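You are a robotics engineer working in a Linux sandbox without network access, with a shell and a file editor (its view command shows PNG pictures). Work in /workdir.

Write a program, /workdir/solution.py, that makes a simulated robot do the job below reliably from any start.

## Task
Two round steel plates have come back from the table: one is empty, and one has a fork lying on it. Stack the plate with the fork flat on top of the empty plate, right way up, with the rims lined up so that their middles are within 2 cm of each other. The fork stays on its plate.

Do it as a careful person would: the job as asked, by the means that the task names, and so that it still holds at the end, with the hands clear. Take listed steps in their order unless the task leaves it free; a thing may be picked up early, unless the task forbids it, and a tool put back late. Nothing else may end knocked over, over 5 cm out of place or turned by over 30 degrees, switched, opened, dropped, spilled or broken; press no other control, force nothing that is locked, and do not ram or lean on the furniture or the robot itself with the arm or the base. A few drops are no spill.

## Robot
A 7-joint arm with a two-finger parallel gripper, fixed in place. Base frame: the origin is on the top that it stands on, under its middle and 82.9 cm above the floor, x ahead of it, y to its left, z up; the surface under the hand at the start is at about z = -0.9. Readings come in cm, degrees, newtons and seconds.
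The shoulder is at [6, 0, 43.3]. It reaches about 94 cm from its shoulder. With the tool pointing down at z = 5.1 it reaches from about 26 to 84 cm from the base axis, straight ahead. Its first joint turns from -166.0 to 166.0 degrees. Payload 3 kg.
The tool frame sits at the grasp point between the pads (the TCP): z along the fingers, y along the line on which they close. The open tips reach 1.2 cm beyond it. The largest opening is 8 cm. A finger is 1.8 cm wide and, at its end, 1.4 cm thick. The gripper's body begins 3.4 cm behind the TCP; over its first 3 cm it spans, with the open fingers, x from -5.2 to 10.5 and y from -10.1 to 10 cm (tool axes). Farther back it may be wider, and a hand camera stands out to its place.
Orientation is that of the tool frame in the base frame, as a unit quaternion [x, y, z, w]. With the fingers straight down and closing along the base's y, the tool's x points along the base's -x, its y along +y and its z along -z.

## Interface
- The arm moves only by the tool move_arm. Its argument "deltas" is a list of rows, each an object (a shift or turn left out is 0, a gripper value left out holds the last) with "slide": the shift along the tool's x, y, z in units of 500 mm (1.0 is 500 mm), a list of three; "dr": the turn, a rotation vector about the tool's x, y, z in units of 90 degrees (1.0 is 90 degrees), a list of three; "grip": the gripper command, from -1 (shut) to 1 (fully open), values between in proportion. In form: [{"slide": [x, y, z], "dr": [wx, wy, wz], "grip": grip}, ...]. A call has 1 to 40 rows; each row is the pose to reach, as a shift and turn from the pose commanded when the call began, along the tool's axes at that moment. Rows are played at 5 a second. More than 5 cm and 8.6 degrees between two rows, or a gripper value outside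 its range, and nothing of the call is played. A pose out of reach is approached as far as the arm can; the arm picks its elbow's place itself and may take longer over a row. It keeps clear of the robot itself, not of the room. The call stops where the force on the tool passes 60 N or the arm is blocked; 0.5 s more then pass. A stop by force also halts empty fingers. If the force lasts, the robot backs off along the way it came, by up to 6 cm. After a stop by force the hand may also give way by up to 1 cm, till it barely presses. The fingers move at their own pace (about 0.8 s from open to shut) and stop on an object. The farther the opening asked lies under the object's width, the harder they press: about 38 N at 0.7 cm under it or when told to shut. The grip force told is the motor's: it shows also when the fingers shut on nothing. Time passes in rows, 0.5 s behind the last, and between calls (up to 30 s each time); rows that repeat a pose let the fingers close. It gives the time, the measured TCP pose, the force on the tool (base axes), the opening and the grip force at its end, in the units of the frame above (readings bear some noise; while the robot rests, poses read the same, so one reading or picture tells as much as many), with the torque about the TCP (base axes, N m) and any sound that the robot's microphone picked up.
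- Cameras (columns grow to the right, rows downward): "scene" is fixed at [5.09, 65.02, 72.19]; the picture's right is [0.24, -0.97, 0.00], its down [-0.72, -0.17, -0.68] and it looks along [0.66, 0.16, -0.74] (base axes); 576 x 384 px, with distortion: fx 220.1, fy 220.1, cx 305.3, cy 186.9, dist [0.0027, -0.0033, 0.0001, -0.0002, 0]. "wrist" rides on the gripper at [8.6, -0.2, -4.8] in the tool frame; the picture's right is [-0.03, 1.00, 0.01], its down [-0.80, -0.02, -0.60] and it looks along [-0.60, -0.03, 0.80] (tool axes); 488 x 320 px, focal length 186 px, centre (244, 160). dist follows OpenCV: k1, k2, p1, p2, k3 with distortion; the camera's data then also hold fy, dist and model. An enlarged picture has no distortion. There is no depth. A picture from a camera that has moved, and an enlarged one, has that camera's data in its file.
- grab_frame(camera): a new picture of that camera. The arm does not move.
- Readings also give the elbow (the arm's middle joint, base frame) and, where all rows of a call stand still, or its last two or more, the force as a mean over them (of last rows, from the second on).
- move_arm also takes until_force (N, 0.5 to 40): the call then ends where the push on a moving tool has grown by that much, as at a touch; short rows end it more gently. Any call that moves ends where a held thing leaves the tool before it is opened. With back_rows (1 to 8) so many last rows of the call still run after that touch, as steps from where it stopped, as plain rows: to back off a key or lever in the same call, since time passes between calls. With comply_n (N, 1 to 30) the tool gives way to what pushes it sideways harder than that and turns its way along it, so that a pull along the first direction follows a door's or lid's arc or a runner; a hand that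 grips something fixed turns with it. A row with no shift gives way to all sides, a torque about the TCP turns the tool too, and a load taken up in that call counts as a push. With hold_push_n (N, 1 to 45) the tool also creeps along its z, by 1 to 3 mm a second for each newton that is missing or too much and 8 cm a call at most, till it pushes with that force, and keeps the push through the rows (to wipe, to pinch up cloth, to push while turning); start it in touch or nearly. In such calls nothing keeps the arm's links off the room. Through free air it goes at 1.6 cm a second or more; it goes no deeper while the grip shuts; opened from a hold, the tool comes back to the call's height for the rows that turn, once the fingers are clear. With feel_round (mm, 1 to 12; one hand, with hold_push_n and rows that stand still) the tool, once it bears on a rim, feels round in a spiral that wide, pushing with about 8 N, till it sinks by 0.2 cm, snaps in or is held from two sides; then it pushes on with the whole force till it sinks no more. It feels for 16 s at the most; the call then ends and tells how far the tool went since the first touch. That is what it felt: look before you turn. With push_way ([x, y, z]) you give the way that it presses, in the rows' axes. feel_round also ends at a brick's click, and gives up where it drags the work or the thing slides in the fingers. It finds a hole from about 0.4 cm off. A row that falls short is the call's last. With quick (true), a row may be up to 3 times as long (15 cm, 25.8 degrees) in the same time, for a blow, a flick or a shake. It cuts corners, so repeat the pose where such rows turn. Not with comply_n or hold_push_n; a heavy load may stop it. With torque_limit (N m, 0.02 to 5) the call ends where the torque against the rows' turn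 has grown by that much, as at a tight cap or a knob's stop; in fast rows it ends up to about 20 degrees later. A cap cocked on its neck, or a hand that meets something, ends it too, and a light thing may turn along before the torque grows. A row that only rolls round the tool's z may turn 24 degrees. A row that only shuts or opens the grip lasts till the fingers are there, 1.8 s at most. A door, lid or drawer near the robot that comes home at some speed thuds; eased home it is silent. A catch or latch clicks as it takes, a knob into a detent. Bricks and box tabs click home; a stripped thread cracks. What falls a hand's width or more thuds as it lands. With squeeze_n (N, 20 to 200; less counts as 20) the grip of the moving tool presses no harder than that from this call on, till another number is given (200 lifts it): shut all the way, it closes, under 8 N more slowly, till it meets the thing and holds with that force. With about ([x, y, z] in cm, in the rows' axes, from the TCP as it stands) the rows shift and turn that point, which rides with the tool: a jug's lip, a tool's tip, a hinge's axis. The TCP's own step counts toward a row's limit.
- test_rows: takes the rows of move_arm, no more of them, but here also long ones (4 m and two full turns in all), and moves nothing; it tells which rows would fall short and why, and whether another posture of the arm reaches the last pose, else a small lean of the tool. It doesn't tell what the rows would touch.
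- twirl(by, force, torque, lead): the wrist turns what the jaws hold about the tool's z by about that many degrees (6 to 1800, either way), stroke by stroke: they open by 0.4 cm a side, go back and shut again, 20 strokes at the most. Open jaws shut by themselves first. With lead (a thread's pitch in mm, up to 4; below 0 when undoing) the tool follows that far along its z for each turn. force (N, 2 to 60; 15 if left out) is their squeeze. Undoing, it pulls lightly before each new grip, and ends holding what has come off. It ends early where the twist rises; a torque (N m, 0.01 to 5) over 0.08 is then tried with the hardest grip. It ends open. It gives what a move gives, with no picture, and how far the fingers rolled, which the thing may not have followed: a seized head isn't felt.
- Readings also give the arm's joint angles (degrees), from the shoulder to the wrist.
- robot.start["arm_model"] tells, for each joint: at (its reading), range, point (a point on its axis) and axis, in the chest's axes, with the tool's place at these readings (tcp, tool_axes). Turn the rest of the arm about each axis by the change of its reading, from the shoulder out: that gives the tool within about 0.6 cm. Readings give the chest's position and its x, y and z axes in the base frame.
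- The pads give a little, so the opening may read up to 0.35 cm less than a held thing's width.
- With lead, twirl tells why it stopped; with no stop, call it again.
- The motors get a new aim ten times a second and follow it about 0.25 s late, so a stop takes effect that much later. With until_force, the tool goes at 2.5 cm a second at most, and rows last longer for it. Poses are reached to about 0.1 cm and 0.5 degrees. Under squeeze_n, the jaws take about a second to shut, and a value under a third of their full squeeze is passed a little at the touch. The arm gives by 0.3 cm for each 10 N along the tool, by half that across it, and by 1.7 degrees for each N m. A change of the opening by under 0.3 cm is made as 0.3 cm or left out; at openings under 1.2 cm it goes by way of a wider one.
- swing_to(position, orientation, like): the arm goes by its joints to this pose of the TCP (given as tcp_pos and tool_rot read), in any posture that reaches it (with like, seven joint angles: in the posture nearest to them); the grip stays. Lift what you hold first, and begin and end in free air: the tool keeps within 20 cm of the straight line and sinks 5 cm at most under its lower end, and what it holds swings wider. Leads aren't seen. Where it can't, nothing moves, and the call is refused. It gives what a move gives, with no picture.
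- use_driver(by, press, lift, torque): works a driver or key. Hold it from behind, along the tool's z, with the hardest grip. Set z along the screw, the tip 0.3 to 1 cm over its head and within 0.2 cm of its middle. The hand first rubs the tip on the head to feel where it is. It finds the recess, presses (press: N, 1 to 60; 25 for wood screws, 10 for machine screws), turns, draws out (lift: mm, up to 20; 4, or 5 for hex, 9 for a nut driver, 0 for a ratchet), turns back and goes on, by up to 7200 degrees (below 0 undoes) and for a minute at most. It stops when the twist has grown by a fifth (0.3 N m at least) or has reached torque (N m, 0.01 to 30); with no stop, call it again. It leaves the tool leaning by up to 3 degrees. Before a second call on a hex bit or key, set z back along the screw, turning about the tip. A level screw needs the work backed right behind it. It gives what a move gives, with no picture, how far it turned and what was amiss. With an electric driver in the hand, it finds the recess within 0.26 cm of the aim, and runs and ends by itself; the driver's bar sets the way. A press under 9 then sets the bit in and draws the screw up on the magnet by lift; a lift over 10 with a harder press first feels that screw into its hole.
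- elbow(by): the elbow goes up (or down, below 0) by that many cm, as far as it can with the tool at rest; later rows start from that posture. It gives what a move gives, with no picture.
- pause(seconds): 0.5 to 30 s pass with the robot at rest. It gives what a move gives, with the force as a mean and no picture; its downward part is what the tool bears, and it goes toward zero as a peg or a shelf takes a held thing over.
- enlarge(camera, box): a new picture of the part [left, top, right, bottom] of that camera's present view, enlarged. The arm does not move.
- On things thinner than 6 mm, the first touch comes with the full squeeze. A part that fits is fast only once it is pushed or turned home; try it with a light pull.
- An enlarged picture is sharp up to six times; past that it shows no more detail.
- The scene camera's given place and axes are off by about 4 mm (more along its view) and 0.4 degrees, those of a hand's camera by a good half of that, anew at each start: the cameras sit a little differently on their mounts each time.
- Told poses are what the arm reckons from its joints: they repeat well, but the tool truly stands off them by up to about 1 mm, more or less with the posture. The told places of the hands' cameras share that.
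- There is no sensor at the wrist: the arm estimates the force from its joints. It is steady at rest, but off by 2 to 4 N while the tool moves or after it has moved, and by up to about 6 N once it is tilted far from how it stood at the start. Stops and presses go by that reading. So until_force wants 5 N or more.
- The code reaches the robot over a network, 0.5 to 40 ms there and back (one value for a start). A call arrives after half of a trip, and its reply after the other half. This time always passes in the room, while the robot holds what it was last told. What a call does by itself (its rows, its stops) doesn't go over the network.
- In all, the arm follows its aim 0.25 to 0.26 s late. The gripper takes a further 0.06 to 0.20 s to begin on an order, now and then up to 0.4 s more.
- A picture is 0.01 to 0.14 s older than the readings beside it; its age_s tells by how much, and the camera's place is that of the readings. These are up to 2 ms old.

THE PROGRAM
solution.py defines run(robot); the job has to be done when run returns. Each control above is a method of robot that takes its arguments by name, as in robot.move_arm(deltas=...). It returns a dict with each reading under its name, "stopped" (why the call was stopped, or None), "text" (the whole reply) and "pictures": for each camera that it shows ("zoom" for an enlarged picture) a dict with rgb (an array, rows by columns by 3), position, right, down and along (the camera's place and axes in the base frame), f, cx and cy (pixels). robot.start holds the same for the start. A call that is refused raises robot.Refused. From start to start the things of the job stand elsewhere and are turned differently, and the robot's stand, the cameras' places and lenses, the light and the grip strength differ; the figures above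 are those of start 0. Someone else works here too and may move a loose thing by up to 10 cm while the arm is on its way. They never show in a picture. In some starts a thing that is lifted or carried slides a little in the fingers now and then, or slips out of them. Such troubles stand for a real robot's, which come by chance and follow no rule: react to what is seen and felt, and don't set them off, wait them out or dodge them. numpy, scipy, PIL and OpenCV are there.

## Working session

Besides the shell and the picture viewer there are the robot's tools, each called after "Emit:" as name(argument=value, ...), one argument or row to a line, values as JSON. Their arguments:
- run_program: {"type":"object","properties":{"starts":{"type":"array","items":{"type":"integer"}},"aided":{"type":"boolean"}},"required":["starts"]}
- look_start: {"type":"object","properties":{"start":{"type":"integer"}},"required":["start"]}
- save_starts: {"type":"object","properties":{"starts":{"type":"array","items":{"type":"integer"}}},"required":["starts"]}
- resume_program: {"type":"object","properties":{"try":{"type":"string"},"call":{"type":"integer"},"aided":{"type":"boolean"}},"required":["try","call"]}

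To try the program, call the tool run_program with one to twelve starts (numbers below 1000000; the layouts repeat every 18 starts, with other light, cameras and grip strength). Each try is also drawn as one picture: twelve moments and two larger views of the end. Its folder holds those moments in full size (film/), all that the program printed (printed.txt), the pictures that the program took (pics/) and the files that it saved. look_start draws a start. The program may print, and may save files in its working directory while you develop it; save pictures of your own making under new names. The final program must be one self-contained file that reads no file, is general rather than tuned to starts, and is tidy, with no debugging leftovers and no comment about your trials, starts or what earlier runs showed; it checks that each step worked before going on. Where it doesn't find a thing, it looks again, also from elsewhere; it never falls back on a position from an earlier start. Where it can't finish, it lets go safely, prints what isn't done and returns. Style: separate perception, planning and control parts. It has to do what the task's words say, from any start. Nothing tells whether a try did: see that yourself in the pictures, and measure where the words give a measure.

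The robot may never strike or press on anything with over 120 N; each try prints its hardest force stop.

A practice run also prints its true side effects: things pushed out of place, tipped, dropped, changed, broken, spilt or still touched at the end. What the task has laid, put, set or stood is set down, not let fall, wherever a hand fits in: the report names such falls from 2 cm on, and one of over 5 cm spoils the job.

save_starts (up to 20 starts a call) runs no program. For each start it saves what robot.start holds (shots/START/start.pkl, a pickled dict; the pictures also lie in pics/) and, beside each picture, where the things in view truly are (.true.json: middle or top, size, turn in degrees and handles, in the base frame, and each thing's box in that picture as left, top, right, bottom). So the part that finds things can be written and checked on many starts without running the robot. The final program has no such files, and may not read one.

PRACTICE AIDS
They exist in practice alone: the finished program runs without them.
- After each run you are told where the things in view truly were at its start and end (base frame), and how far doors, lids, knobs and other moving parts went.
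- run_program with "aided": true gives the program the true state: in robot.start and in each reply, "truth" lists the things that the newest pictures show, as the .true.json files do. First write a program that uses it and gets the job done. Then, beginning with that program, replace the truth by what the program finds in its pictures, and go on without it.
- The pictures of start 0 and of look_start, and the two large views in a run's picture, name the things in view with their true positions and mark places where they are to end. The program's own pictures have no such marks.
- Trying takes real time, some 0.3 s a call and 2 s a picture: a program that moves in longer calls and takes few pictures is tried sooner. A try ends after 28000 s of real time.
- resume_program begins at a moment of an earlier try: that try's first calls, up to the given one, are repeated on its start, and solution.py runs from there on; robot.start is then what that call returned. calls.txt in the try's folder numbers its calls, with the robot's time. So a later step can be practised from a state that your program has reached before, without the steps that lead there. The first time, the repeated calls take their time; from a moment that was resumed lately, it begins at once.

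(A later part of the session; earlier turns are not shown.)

View /workdir/runs/036_start207/film.png

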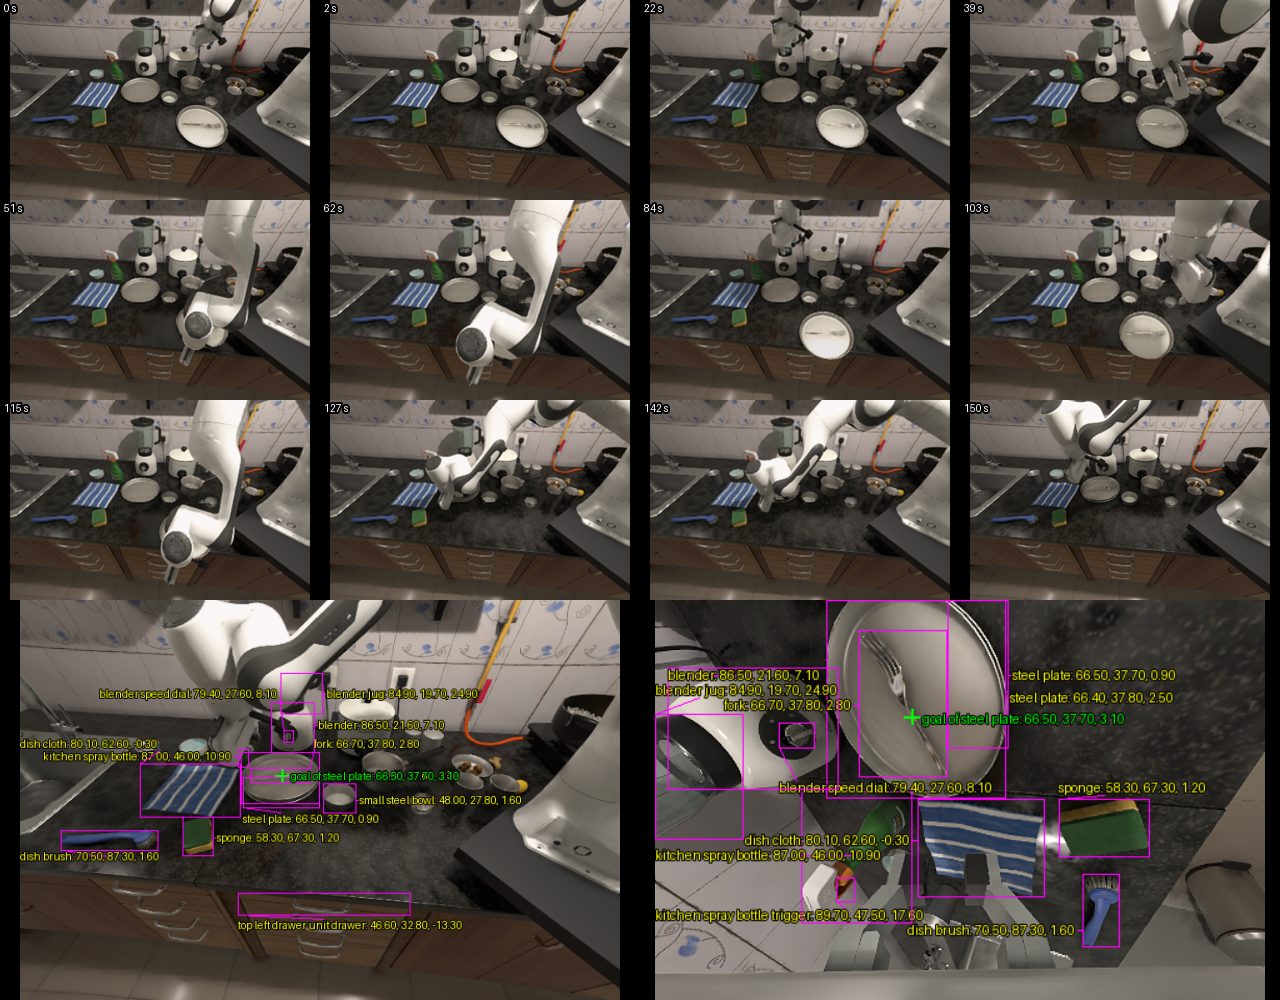

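Emit:
run_program(
  starts=[211,213,214,215,216,217,31337,640012],
)

```text
start 211: the program ran to its end; ended at 75 s after 56 calls; force stops 0; side effects: none; picture: runs/037_start211/film.png
truly, at the start (base frame, cm): steel plate middle [32.9, 25.7, 0.6], turned -136.0 degrees; steel plate middle [72.3, 34.3, 0.6], turned 142.0 degrees; tea pan middle [49.5, 2.1, 4.3], turned -140.0 degrees; tea strainer middle [41.7, 12.1, 1.6], turned -136.0 degrees; small steel bowl middle [55.3, 22.4, 1.4], turned -151.0 degrees; steel tumbler middle [31.2, 1.0, 4.0], turned -156.0 degrees; rice cooker heat dial middle [66.5, 3.4, 4.6], turned to 210.0 degrees (shut 210.0, open 0.0); fork middle [32.9, 25.7, 0.9], turned -136.0 degrees; rice tin lid middle [53.6, -17.4, 8.9], turned -119.0 degrees; rice cooker lid middle [74.0, -4.5, 17.1], turned -136.0 degrees; rice tin middle [53.6, -17.4, 4.4], turned -119.0 degrees; lump of jaggery middle [39.3, -15.4, 1.1], turned -150.0 degrees; lump of jaggery middle [42.9, -16.7, 1.0], turned -162.0 degrees; rice cooker middle [74.1, -4.6, 7.0], turned -136.0 degrees; steel tumbler middle [25.3, -9.8, 4.0], turned -136.0 degrees; jaggery bowl middle [40.5, -17.9, 1.1], turned -176.0 degrees
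truly, at the end (base frame, cm): steel plate middle [72.3, 34.3, 2.3], turned -133.0 degrees; steel plate middle [72.3, 34.2, 0.6], turned 142.0 degrees; fork middle [72.5, 34.3, 2.5], turned -132.0 degrees; sponge middle [67.8, 66.8, 1.0]; small steel bowl middle [55.3, 22.4, 1.4], turned -151.0 degrees; blender speed dial middle [87.8, 21.7, 7.8], turned to 0.0 degrees (shut 0.0, open 120.0); dish cloth middle [92.4, 56.5, -0.6], its own corners [[93.1, 73.0, -0.5], [76.3, 57.8, -0.4], [91.6, 40.7, -0.5], [108.4, 56.0, -0.5]], 100% lying open; top left drawer unit drawer middle [55.8, 30.5, -13.5], slid to 0.0 (shut 0.0, open 47.5); kitchen spray bottle trigger middle [103.6, 43.7, 17.4], turned to -0.0 degrees (shut 0.0, open 20.0); kitchen spray bottle middle [102.5, 40.8, 10.6], turned -110.0 degrees; blender jug middle [92.3, 13.2, 24.6], turned -136.0 degrees; rice cooker heat dial middle [66.5, 3.4, 4.6], turned to 210.0 degrees (shut 210.0, open 0.0)
truly, parts that move: rice cooker heat dial turns from 210 (shut) to 0 (open) degrees: 210 at the start, 210 to 210 on the way, 210 at the end; blender speed dial turns from 0 (shut) to 120 (open) degrees: 0 at the start, 0 to 0 on the way, 0 at the end; kitchen spray bottle trigger turns from 0 (shut) to 20 (open) degrees: -0 at the start, -0 to -0 on the way, -0 at the end; blender drive turns from 0 (shut) to 180 (open) degrees: -0 at the start, -0 to -0 on the way, -0 at the end; top left drawer unit drawer slides from 0 (shut) to 475 (open) mm: 0 at the start, 0 to 0 on the way, 0 at the end; second left drawer unit drawer slides from 0 (shut) to 475 (open) mm: 0 at the start, 0 to 0 on the way, 0 at the end; top sink unit drawer slides from 0 (shut) to 475 (open) mm: 0 at the start, 0 to 0 on the way, 0 at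 the end
The plates are stacked: middles 0.1 cm apart, tilt 0.7 degrees.

start 213: the program ran to its end; ended at 85 s after 67 calls; force stops 0; side effects: none; picture: runs/037_start213/film.png
truly, at the start (base frame, cm): steel plate middle [28.4, 29.7, 1.0], turned -128.0 degrees; steel plate middle [65.8, 42.9, 1.0], turned -27.0 degrees; tea pan middle [50.8, 11.2, 4.7], turned -134.0 degrees; small steel bowl middle [48.7, 32.4, 1.8], turned -142.0 degrees; tea strainer middle [39.2, 17.4, 2.3], turned -128.0 degrees; rice cooker heat dial middle [64.9, 12.5, 5.0], turned to 210.0 degrees (shut 210.0, open 0.0); rice cooker lid middle [73.5, 5.7, 17.5], turned -128.0 degrees; fork middle [28.4, 29.7, 1.3], turned -128.0 degrees; steel tumbler middle [32.4, 3.0, 4.4], turned -123.0 degrees; rice cooker middle [73.5, 5.7, 7.4], turned -128.0 degrees; rice tin lid middle [56.3, -9.3, 9.3], turned -75.0 degrees; rice tin middle [56.3, -9.3, 4.8], turned -75.0 degrees; blender speed dial middle [83.3, 33.6, 8.3], turned to 0.0 degrees (shut 0.0, open 120.0); top left drawer unit drawer middle [50.4, 37.8, -13.1], slid to 0.0 (shut 0.0, open 47.5); blender jug middle [89.0, 25.9, 25.0], turned -128.0 degrees; steel tumbler middle [27.0, -7.0, 4.4], turned -122.0 degrees
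truly, at the end (base frame, cm): steel plate middle [66.0, 42.9, 2.7], turned -130.0 degrees; steel plate middle [66.0, 43.0, 1.0], turned -27.0 degrees; fork middle [66.0, 42.8, 2.9], turned -131.0 degrees; small steel bowl middle [48.7, 32.4, 1.8], turned -142.0 degrees; sponge middle [59.0, 77.2, 1.4]; blender speed dial middle [83.3, 33.6, 8.3], turned to 0.0 degrees (shut 0.0, open 120.0); dish cloth middle [82.9, 68.7, -0.1], its own corners [[81.1, 85.2, -0.1], [66.7, 67.7, 0.0], [84.3, 53.0, -0.1], [98.7, 70.5, -0.1]], 100% lying open; top left drawer unit drawer middle [50.4, 37.8, -13.1], slid to 0.0 (shut 0.0, open 47.5); blender jug middle [89.0, 25.9, 25.0], turned -128.0 degrees; tea pan middle [50.8, 11.2, 4.7], turned -134.0 degrees; rice cooker heat dial middle [64.9, 12.5, 5.0], turned to 210.0 degrees (shut 210.0, open 0.0)
truly, parts that move: rice cooker heat dial turns from 210 (shut) to 0 (open) degrees: 210 at the start, 210 to 210 on the way, 210 at the end; blender speed dial turns from 0 (shut) to 120 (open) degrees: 0 at the start, 0 to 0 on the way, 0 at the end; top left drawer unit drawer slides from 0 (shut) to 475 (open) mm: 0 at the start, 0 to 0 on the way, 0 at the end; blender drive turns from 0 (shut) to 180 (open) degrees: -0 at the start, -0 to -0 on the way, -0 at the end; second left drawer unit drawer slides from 0 (shut) to 475 (open) mm: 0 at the start, 0 to 0 on the way, 0 at the end; top sink unit drawer slides from 0 (shut) to 475 (open) mm: 0 at the start, 0 to 0 on the way, 0 at the end; second sink unit drawer slides from 0 (shut) to 475 (open) mm: 0 at the start, 0 to 0 on the way, 0 at the end
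The plates are stacked: middles 0.0 cm apart, tilt 0.1 degrees.

start 214: the program ran to its end; ended at 82 s after 67 calls; force stops 0; side effects: none; picture: runs/037_start214/film.png
truly, at the start (base frame, cm): steel plate middle [29.9, 34.7, 0.3], turned -131.0 degrees; steel plate middle [67.6, 49.1, 0.3], turned -69.0 degrees; rice tin lid middle [49.4, -3.5, 8.5], turned -139.0 degrees; rice tin middle [49.4, -3.5, 4.0], turned -139.0 degrees; tea pan middle [48.7, 12.1, 3.9], turned -131.0 degrees; rice cooker lid middle [73.6, 8.1, 16.8], turned -131.0 degrees; steel tumbler middle [32.2, 7.0, 3.6], turned -125.0 degrees; rice cooker heat dial middle [65.3, 15.4, 4.2], turned to 210.0 degrees (shut 210.0, open 0.0); small tea tin lid middle [60.6, -12.8, 4.0], turned -91.0 degrees; rice cooker plug middle [75.9, -11.9, 20.0], turned -131.0 degrees; lump of jaggery middle [38.8, -9.0, 0.7], turned -124.0 degrees; tea strainer middle [40.0, 21.7, 1.5], turned -131.0 degrees; steel tumbler middle [27.0, -3.1, 3.6], turned -142.0 degrees; lump of jaggery middle [40.0, -12.5, 0.7], turned -127.0 degrees; jaggery bowl middle [37.6, -11.3, 0.8], turned -139.0 degrees; lump of jaggery middle [35.1, -10.1, 0.8], turned -113.0 degrees
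truly, at the end (base frame, cm): steel plate middle [67.7, 49.1, 2.0], turned -133.0 degrees; steel plate middle [67.7, 49.1, 0.3], turned -69.0 degrees; fork middle [67.7, 49.2, 2.2], turned -133.0 degrees; small steel bowl middle [55.6, 33.5, 1.0], turned -170.0 degrees; sponge middle [67.0, 77.1, 0.6]; blender speed dial middle [84.9, 35.4, 7.5], turned to 0.0 degrees (shut 0.0, open 120.0); top left drawer unit drawer middle [52.3, 41.5, -13.9], slid to 0.0 (shut 0.0, open 47.5); dish cloth middle [86.5, 70.5, -0.9], its own corners [[85.7, 87.1, -0.9], [70.3, 70.4, -0.8], [87.1, 54.7, -0.9], [102.4, 71.4, -0.8]], 100% lying open; tea pan middle [48.7, 12.1, 3.9], turned -131.0 degrees; tea strainer middle [40.0, 21.7, 1.5], turned -131.0 degrees; rice cooker heat dial middle [65.3, 15.4, 4.2], turned to 210.0 degrees (shut 210.0, open 0.0); kitchen spray bottle trigger middle [99.0, 52.0, 17.0], turned to -0.0 degrees (shut 0.0, open 20.0)
truly, parts that move: rice cooker heat dial turns from 210 (shut) to 0 (open) degrees: 210 at the start, 210 to 210 on the way, 210 at the end; blender speed dial turns from 0 (shut) to 120 (open) degrees: 0 at the start, 0 to 0 on the way, 0 at the end; kitchen spray bottle trigger turns from 0 (shut) to 20 (open) degrees: -0 at the start, -0 to -0 on the way, -0 at the end; top left drawer unit drawer slides from 0 (shut) to 475 (open) mm: 0 at the start, 0 to 0 on the way, 0 at the end; second left drawer unit drawer slides from 0 (shut) to 475 (open) mm: 0 at the start, 0 to 0 on the way, 0 at the end; top sink unit drawer slides from 0 (shut) to 475 (open) mm: 0 at the start, 0 to 0 on the way, 0 at the end
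The plates are stacked: middles 0.1 cm apart, tilt 0.3 degrees.

start 215: the program ran to its end; ended at 342 s after 264 calls; force stops 0; side effects: none; picture: runs/037_start215/film.png
truly, at the start (base frame, cm): steel plate middle [32.1, 26.2, 0.4], turned -137.0 degrees; steel plate middle [72.4, 31.6, 0.4], turned 145.0 degrees; fork middle [32.1, 26.2, 0.6], turned -137.0 degrees
truly, at the end (base frame, cm): steel plate middle [71.9, 31.8, 2.0], turned -138.0 degrees; steel plate middle [71.9, 31.8, 0.4], turned 144.0 degrees; fork middle [72.3, 31.7, 2.3], turned -136.0 degrees; small steel bowl middle [55.1, 21.8, 1.1], turned -107.0 degrees; sponge middle [68.6, 64.5, 0.7]; blender speed dial middle [86.9, 21.4, 7.6], turned to 0.0 degrees (shut 0.0, open 120.0); top left drawer unit drawer middle [55.1, 30.7, -13.8], slid to 0.0 (shut 0.0, open 47.5); kitchen spray bottle middle [99.4, 34.3, 10.4], turned 171.0 degrees; dish cloth middle [92.1, 56.1, -0.8], its own corners [[93.0, 72.7, -0.8], [76.0, 57.6, -0.7], [91.0, 40.4, -0.8], [108.0, 55.4, -0.7]], 100% lying open; blender jug middle [91.4, 12.9, 24.4], turned -137.0 degrees; blender middle [93.2, 14.6, 6.6], turned -137.0 degrees
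truly, parts that move: blender speed dial turns from 0 (shut) to 120 (open) degrees: 0 at the start, 0 to 0 on the way, 0 at the end; rice cooker heat dial turns from 210 (shut) to 0 (open) degrees: 210 at the start, 210 to 210 on the way, 210 at the end; kitchen spray bottle trigger turns from 0 (shut) to 20 (open) degrees: -0 at the start, -0 to -0 on the way, -0 at the end; blender drive turns from 0 (shut) to 180 (open) degrees: -0 at the start, -0 to -0 on the way, -0 at the end; top left drawer unit drawer slides from 0 (shut) to 475 (open) mm: 0 at the start, 0 to 0 on the way, 0 at the end; second left drawer unit drawer slides from 0 (shut) to 475 (open) mm: 0 at the start, 0 to 0 on the way, 0 at the end; top sink unit drawer slides from 0 (shut) to 475 (open) mm: 0 at the start, 0 to 0 on the way, 0 at the end
Setback: the plate slipped out of the fingers.
Setback: the plate slipped out of the fingers.
Setback: the plate sags in the fingers.
Setback: the plate does not lie flat and centred.
The plates are stacked: middles 0.1 cm apart, tilt 0.5 degrees.

start 216: the program ran to its end; ended at 183 s after 134 calls; force stops 0; side effects: none; picture: runs/037_start216/film.png
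truly, at the start (base frame, cm): steel plate middle [33.2, 36.9, 0.3], turned -131.0 degrees; steel plate middle [72.2, 51.2, 0.3], turned -63.0 degrees; tea strainer middle [43.4, 24.2, 1.5], turned -131.0 degrees; steel tumbler middle [31.3, 14.3, 3.7], turned -121.0 degrees; fork middle [33.2, 36.9, 0.6], turned -131.0 degrees; small steel bowl middle [55.5, 36.0, 1.1], turned -117.0 degrees; tea pan middle [53.7, 14.7, 4.0], turned -134.0 degrees; steel tumbler middle [30.5, -0.4, 3.7], turned -119.0 degrees; rice cooker heat dial middle [68.8, 18.1, 4.3], turned to 210.0 degrees (shut 210.0, open 0.0); rice tin lid middle [58.3, -2.6, 8.6], turned -80.0 degrees; lump of jaggery middle [41.4, -4.9, 0.8], turned -139.0 degrees; lump of jaggery middle [45.2, -5.5, 0.7], turned -150.0 degrees; rice tin middle [58.3, -2.6, 4.1], turned -80.0 degrees; jaggery bowl middle [43.1, -7.1, 0.9], turned -165.0 degrees; rice cooker lid middle [77.2, 10.9, 16.8], turned -131.0 degrees; lump of jaggery middle [40.9, -8.6, 1.0], turned -152.0 degrees
truly, at the end (base frame, cm): steel plate middle [72.2, 51.5, 2.0], turned -132.0 degrees; steel plate middle [72.1, 51.3, 0.3], turned -64.0 degrees; fork middle [73.0, 52.3, 2.3], turned -134.0 degrees; small steel bowl middle [55.5, 36.0, 1.1], turned -117.0 degrees; sponge middle [71.0, 80.1, 0.7]; blender speed dial middle [88.2, 38.3, 7.6], turned to 0.0 degrees (shut 0.0, open 120.0); kitchen spray bottle trigger middle [100.1, 58.3, 17.1], turned to -0.0 degrees (shut 0.0, open 20.0); dish cloth middle [89.4, 73.4, -0.8], its own corners [[88.4, 90.0, -0.8], [73.2, 73.1, -0.7], [90.1, 57.7, -0.8], [105.3, 74.5, -0.8]], 100% lying open; blender jug middle [93.6, 30.4, 24.4], turned -131.0 degrees; rice cooker heat dial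 middle [68.8, 18.1, 4.3], turned to 210.0 degrees (shut 210.0, open 0.0); tea pan middle [53.7, 14.7, 4.0], turned -134.0 degrees; tea strainer middle [43.4, 24.2, 1.5], turned -131.0 degrees; kitchen spray bottle middle [100.0, 55.2, 10.3], turned -91.0 degrees
truly, parts that move: rice cooker heat dial turns from 210 (shut) to 0 (open) degrees: 210 at the start, 210 to 210 on the way, 210 at the end; blender speed dial turns from 0 (shut) to 120 (open) degrees: 0 at the start, 0 to 0 on the way, 0 at the end; kitchen spray bottle trigger turns from 0 (shut) to 20 (open) degrees: -0 at the start, -0 to -0 on the way, -0 at the end; second left drawer unit drawer slides from 0 (shut) to 475 (open) mm: 0 at the start, 0 to 0 on the way, 0 at the end; third left drawer unit drawer slides from 0 (shut) to 475 (open) mm: 0 at the start, 0 to 0 on the way, 0 at the end; top sink unit drawer slides from 0 (shut) to 475 (open) mm: 0 at the start, 0 to 0 on the way, 0 at the end
Setback: the plate sags in the fingers.
The plates are stacked: middles 0.2 cm apart, tilt 2.9 degrees.

start 217: the program ran to its end; ended at 72 s after 57 calls; force stops 0; side effects: none; picture: runs/037_start217/film.png
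truly, at the start (base frame, cm): steel plate middle [31.4, 33.1, 1.0], turned -134.0 degrees; steel plate middle [73.7, 43.8, 1.0], turned 48.0 degrees; tea pan middle [48.7, 8.9, 4.7], turned -149.0 degrees; tea strainer middle [42.7, 20.7, 2.2], turned -127.0 degrees; steel tumbler middle [31.2, 5.7, 4.3], turned -122.0 degrees; rice cooker heat dial middle [66.0, 12.5, 4.9], turned to 210.0 degrees (shut 210.0, open 0.0); rice cooker lid middle [74.0, 4.9, 17.5], turned -134.0 degrees; small steel bowl middle [56.0, 31.9, 1.8], turned -96.0 degrees; steel tumbler middle [25.5, -2.8, 4.3], turned -134.0 degrees; fork middle [31.4, 33.1, 1.2], turned -134.0 degrees; rice cooker middle [74.0, 4.8, 7.4], turned -134.0 degrees; rice tin lid middle [54.9, -16.5, 9.3], turned -88.0 degrees; lump of jaggery middle [43.3, -13.7, 1.4], turned -141.0 degrees; lump of jaggery middle [39.5, -13.8, 1.5], turned -130.0 degrees; rice tin middle [54.9, -16.5, 4.7], turned -88.0 degrees; rice cooker plug middle [75.5, -15.2, 20.7], turned -134.0 degrees
truly, at the end (base frame, cm): steel plate middle [73.7, 43.7, 2.7], turned -136.0 degrees; steel plate middle [73.7, 43.7, 1.0], turned 48.0 degrees; fork middle [73.5, 43.6, 2.9], turned -135.0 degrees; small steel bowl middle [56.0, 31.9, 1.8], turned -96.0 degrees; sponge middle [67.4, 71.7, 1.4]; blender speed dial middle [86.4, 31.7, 8.2], turned to 0.0 degrees (shut 0.0, open 120.0); top left drawer unit drawer middle [54.0, 39.0, -13.2], slid to 0.0 (shut 0.0, open 47.5); dish cloth middle [89.3, 66.7, -0.2], its own corners [[89.2, 83.3, -0.2], [73.1, 67.2, -0.1], [89.3, 50.9, -0.2], [105.3, 67.0, -0.1]], 100% lying open; blender jug middle [91.4, 23.5, 25.0], turned -134.0 degrees; kitchen spray bottle middle [100.8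, 51.8, 11.0], turned -158.0 degrees; kitchen spray bottle trigger middle [103.7, 53.0, 17.8], turned to -0.0 degrees (shut 0.0, open 20.0); rice cooker heat dial middle [66.0, 12.5, 4.9], turned to 210.0 degrees (shut 210.0, open 0.0); blender middle [93.1, 25.3, 7.2], turned -134.0 degrees; tea strainer middle [42.7, 20.7, 2.2], turned -127.0 degrees
truly, parts that move: rice cooker heat dial turns from 210 (shut) to 0 (open) degrees: 210 at the start, 210 to 210 on the way, 210 at the end; blender speed dial turns from 0 (shut) to 120 (open) degrees: 0 at the start, 0 to 0 on the way, 0 at the end; kitchen spray bottle trigger turns from 0 (shut) to 20 (open) degrees: -0 at the start, -0 to -0 on the way, -0 at the end; top left drawer unit drawer slides from 0 (shut) to 475 (open) mm: 0 at the start, 0 to 0 on the way, 0 at the end; second left drawer unit drawer slides from 0 (shut) to 475 (open) mm: 0 at the start, 0 to 0 on the way, 0 at the end; top sink unit drawer slides from 0 (shut) to 475 (open) mm: 0 at the start, 0 to 0 on the way, 0 at the end
The plates are stacked: middles 0.0 cm apart, tilt 0.9 degrees.

start 31337: the program ran to its end; ended at 83 s after 63 calls; force stops 0; side effects: none; picture: runs/037_start31337/film.png
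truly, at the start (base frame, cm): steel plate middle [32.1, 26.2, 0.4], turned -137.0 degrees; steel plate middle [72.4, 31.6, 0.4], turned 145.0 degrees; tea strainer middle [42.8, 11.7, 1.4], turned -134.0 degrees; small steel bowl middle [55.1, 21.8, 1.1], turned -107.0 degrees; tea pan middle [49.3, 0.5, 4.0], turned -132.0 degrees; fork middle [32.1, 26.2, 0.6], turned -137.0 degrees; steel tumbler middle [33.3, -0.6, 3.7], turned -167.0 degrees; rice cooker heat dial middle [65.4, 3.4, 4.3], turned to 210.0 degrees (shut 210.0, open 0.0); rice tin lid middle [46.6, -15.2, 8.6], turned -141.0 degrees; rice cooker lid middle [72.9, -4.6, 16.9], turned -137.0 degrees; rice tin middle [46.6, -15.2, 4.1], turned -141.0 degrees; steel tumbler middle [25.6, -10.7, 3.7], turned -119.0 degrees; rice cooker middle [72.9, -4.7, 6.7], turned -137.0 degrees; top left drawer unit drawer middle [55.1, 30.7, -13.8], slid to 0.0 (shut 0.0, open 47.5); lump of jaggery middle [36.8, -19.6, 0.8], turned -126.0 degrees
truly, at the end (base frame, cm): steel plate middle [72.3, 31.6, 2.0], turned -136.0 degrees; steel plate middle [72.4, 31.6, 0.4], turned 145.0 degrees; fork middle [72.3, 31.4, 2.3], turned -137.0 degrees; small steel bowl middle [55.1, 21.8, 1.1], turned -107.0 degrees; sponge middle [68.6, 64.5, 0.7]; blender speed dial middle [86.9, 21.4, 7.6], turned to 0.0 degrees (shut 0.0, open 120.0); kitchen spray bottle middle [99.4, 34.3, 10.4], turned 171.0 degrees; top left drawer unit drawer middle [55.1, 30.7, -13.8], slid to 0.0 (shut 0.0, open 47.5); dish cloth middle [92.1, 56.1, -0.8], its own corners [[93.0, 72.7, -0.8], [76.0, 57.6, -0.7], [91.0, 40.4, -0.8], [108.0, 55.4, -0.7]], 100% lying open; blender jug middle [91.4, 12.9, 24.4], turned -137.0 degrees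; rice cooker heat dial middle [65.4, 3.4, 4.3], turned to 210.0 degrees (shut 210.0, open 0.0); blender middle [93.2, 14.6, 6.6], turned -137.0 degrees; tea pan middle [49.3, 0.5, 4.0], turned -132.0 degrees
truly, parts that move: rice cooker heat dial turns from 210 (shut) to 0 (open) degrees: 210 at the start, 210 to 210 on the way, 210 at the end; top left drawer unit drawer slides from 0 (shut) to 475 (open) mm: 0 at the start, 0 to 0 on the way, 0 at the end; blender speed dial turns from 0 (shut) to 120 (open) degrees: 0 at the start, 0 to 0 on the way, 0 at the end; kitchen spray bottle trigger turns from 0 (shut) to 20 (open) degrees: -0 at the start, -0 to -0 on the way, -0 at the end; blender drive turns from 0 (shut) to 180 (open) degrees: -0 at the start, -0 to -0 on the way, -0 at the end; second left drawer unit drawer slides from 0 (shut) to 475 (open) mm: 0 at the start, 0 to 0 on the way, 0 at the end; top sink unit drawer slides from 0 (shut) to 475 (open) mm: 0 at the start, 0 to 0 on the way, 0 at the end
The plates are stacked: middles 0.0 cm apart, tilt 0.8 degrees.

start 640012: the program ran to its end; ended at 73 s after 55 calls; force stops 0; side effects: none; picture: runs/037_start640012/film.png
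truly, at the start (base frame, cm): steel plate middle [31.6, 23.3, 0.9], turned -138.0 degrees; steel plate middle [68.6, 35.3, 0.9], turned 135.0 degrees; small steel bowl middle [55.1, 17.4, 1.6], turned -95.0 degrees; tea pan middle [49.8, -1.7, 4.5], turned -139.0 degrees; tea strainer middle [40.1, 9.4, 1.8], turned -138.0 degrees; fork middle [31.6, 23.3, 1.1], turned -138.0 degrees; rice cooker heat dial middle [64.5, 0.1, 4.8], turned to 210.0 degrees (shut 210.0, open 0.0); rice cooker lid middle [71.9, -8.1, 17.4], turned -138.0 degrees; blender speed dial middle [86.3, 17.7, 8.1], turned to 0.0 degrees (shut 0.0, open 120.0); top left drawer unit drawer middle [54.6, 27.5, -13.3], slid to 0.0 (shut 0.0, open 47.5); steel tumbler middle [27.1, -3.0, 4.2], turned -142.0 degrees; rice cooker middle [71.9, -8.1, 7.2], turned -138.0 degrees; blender jug middle [90.7, 9.1, 24.9], turned -138.0 degrees; blender lid middle [92.5, 10.8, 35.8], turned -138.0 degrees
truly, at the end (base frame, cm): steel plate middle [68.6, 35.3, 2.5], turned -129.0 degrees; steel plate middle [68.6, 35.3, 0.9], turned 135.0 degrees; fork middle [68.6, 35.3, 2.8], turned -130.0 degrees; sponge middle [69.4, 62.5, 1.2]; small steel bowl middle [55.1, 17.4, 1.6], turned -95.0 degrees; dish cloth middle [92.0, 52.3, -0.3], its own corners [[93.1, 68.9, -0.3], [75.9, 54.1, -0.2], [90.7, 36.6, -0.3], [107.9, 51.4, -0.3]], 100% lying open; blender speed dial middle [86.3, 17.7, 8.1], turned to 0.0 degrees (shut 0.0, open 120.0); top left drawer unit drawer middle [54.6, 27.5, -13.3], slid to 0.0 (shut 0.0, open 47.5); dish brush middle [86.0, 78.1, 1.6], turned -134.0 degrees
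truly, parts that move: rice cooker heat dial turns from 210 (shut) to 0 (open) degrees: 210 at the start, 210 to 210 on the way, 210 at the end; blender speed dial turns from 0 (shut) to 120 (open) degrees: 0 at the start, 0 to 0 on the way, 0 at the end; top left drawer unit drawer slides from 0 (shut) to 475 (open) mm: 0 at the start, 0 to 0 on the way, 0 at the end; kitchen spray bottle trigger turns from 0 (shut) to 20 (open) degrees: -0 at the start, -0 to -0 on the way, -0 at the end; blender drive turns from 0 (shut) to 180 (open) degrees: -0 at the start, -0 to -0 on the way, -0 at the end; second left drawer unit drawer slides from 0 (shut) to 475 (open) mm: 0 at the start, 0 to 0 on the way, 0 at the end; top sink unit drawer slides from 0 (shut) to 475 (open) mm: 0 at the start, 0 to 0 on the way, 0 at the end; second sink unit drawer slides from 0 (shut) to 475 (open) mm: 0 at the start, 0 to 0 on the way, 0 at the end
The plates are stacked: middles 0.0 cm apart, tilt 0.3 degrees.
```

View /workdir/runs/037_start216/film.png

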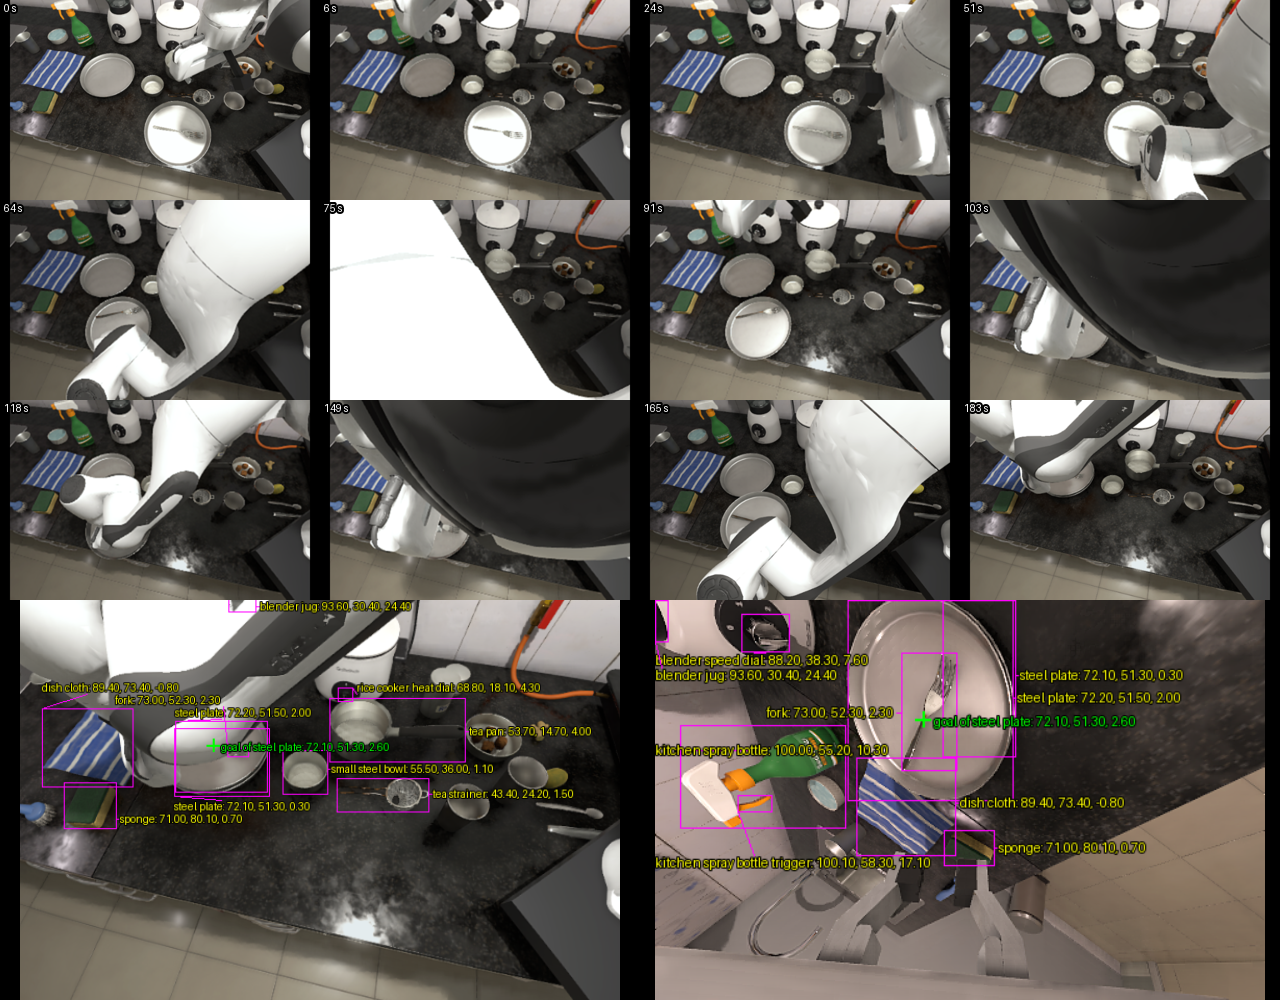

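```bash
cd /workdir && cmp solution.py runs/037_start216/solution.py && cmp solution.py runs/036_start200/solution.py && echo same && grep -n -E "^(import|from) |print\(" solution.py && grep -h Setback runs/03[67]_*/printed.txt | sort | uniq -c; grep -c Setback runs/03[67]_*/printed.txt | grep -v ':0'
```

```text
same
10:import copy
11:from collections import namedtuple
12:from contextlib import suppress
13:from itertools import product
15:import cv2
16:import numpy as np
17:from scipy import ndimage
18:from scipy.spatial.transform import Rotation
1026:                print(f"Setback: {setback}.")
1029:        print("Not done: the plate with the fork is not stacked flat on the empty plate.")
1047:        print(f"The plates are stacked: middles {apart:.1f} cm apart, tilt {self.plate.rim.tilt:.1f} degrees.")
1049:            print("Not done: the fork is not seen on its plate.")
1051:            print("The fork is on its plate, but no longer lies as it did.")
      1 Setback: the plate does not lie flat and centred.
      3 Setback: the plate sags in the fingers.
      3 Setback: the plate slipped out of the fingers.
runs/036_start207/printed.txt:1
runs/036_start210/printed.txt:1
runs/037_start215/printed.txt:4
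runs/037_start216/printed.txt:1
```

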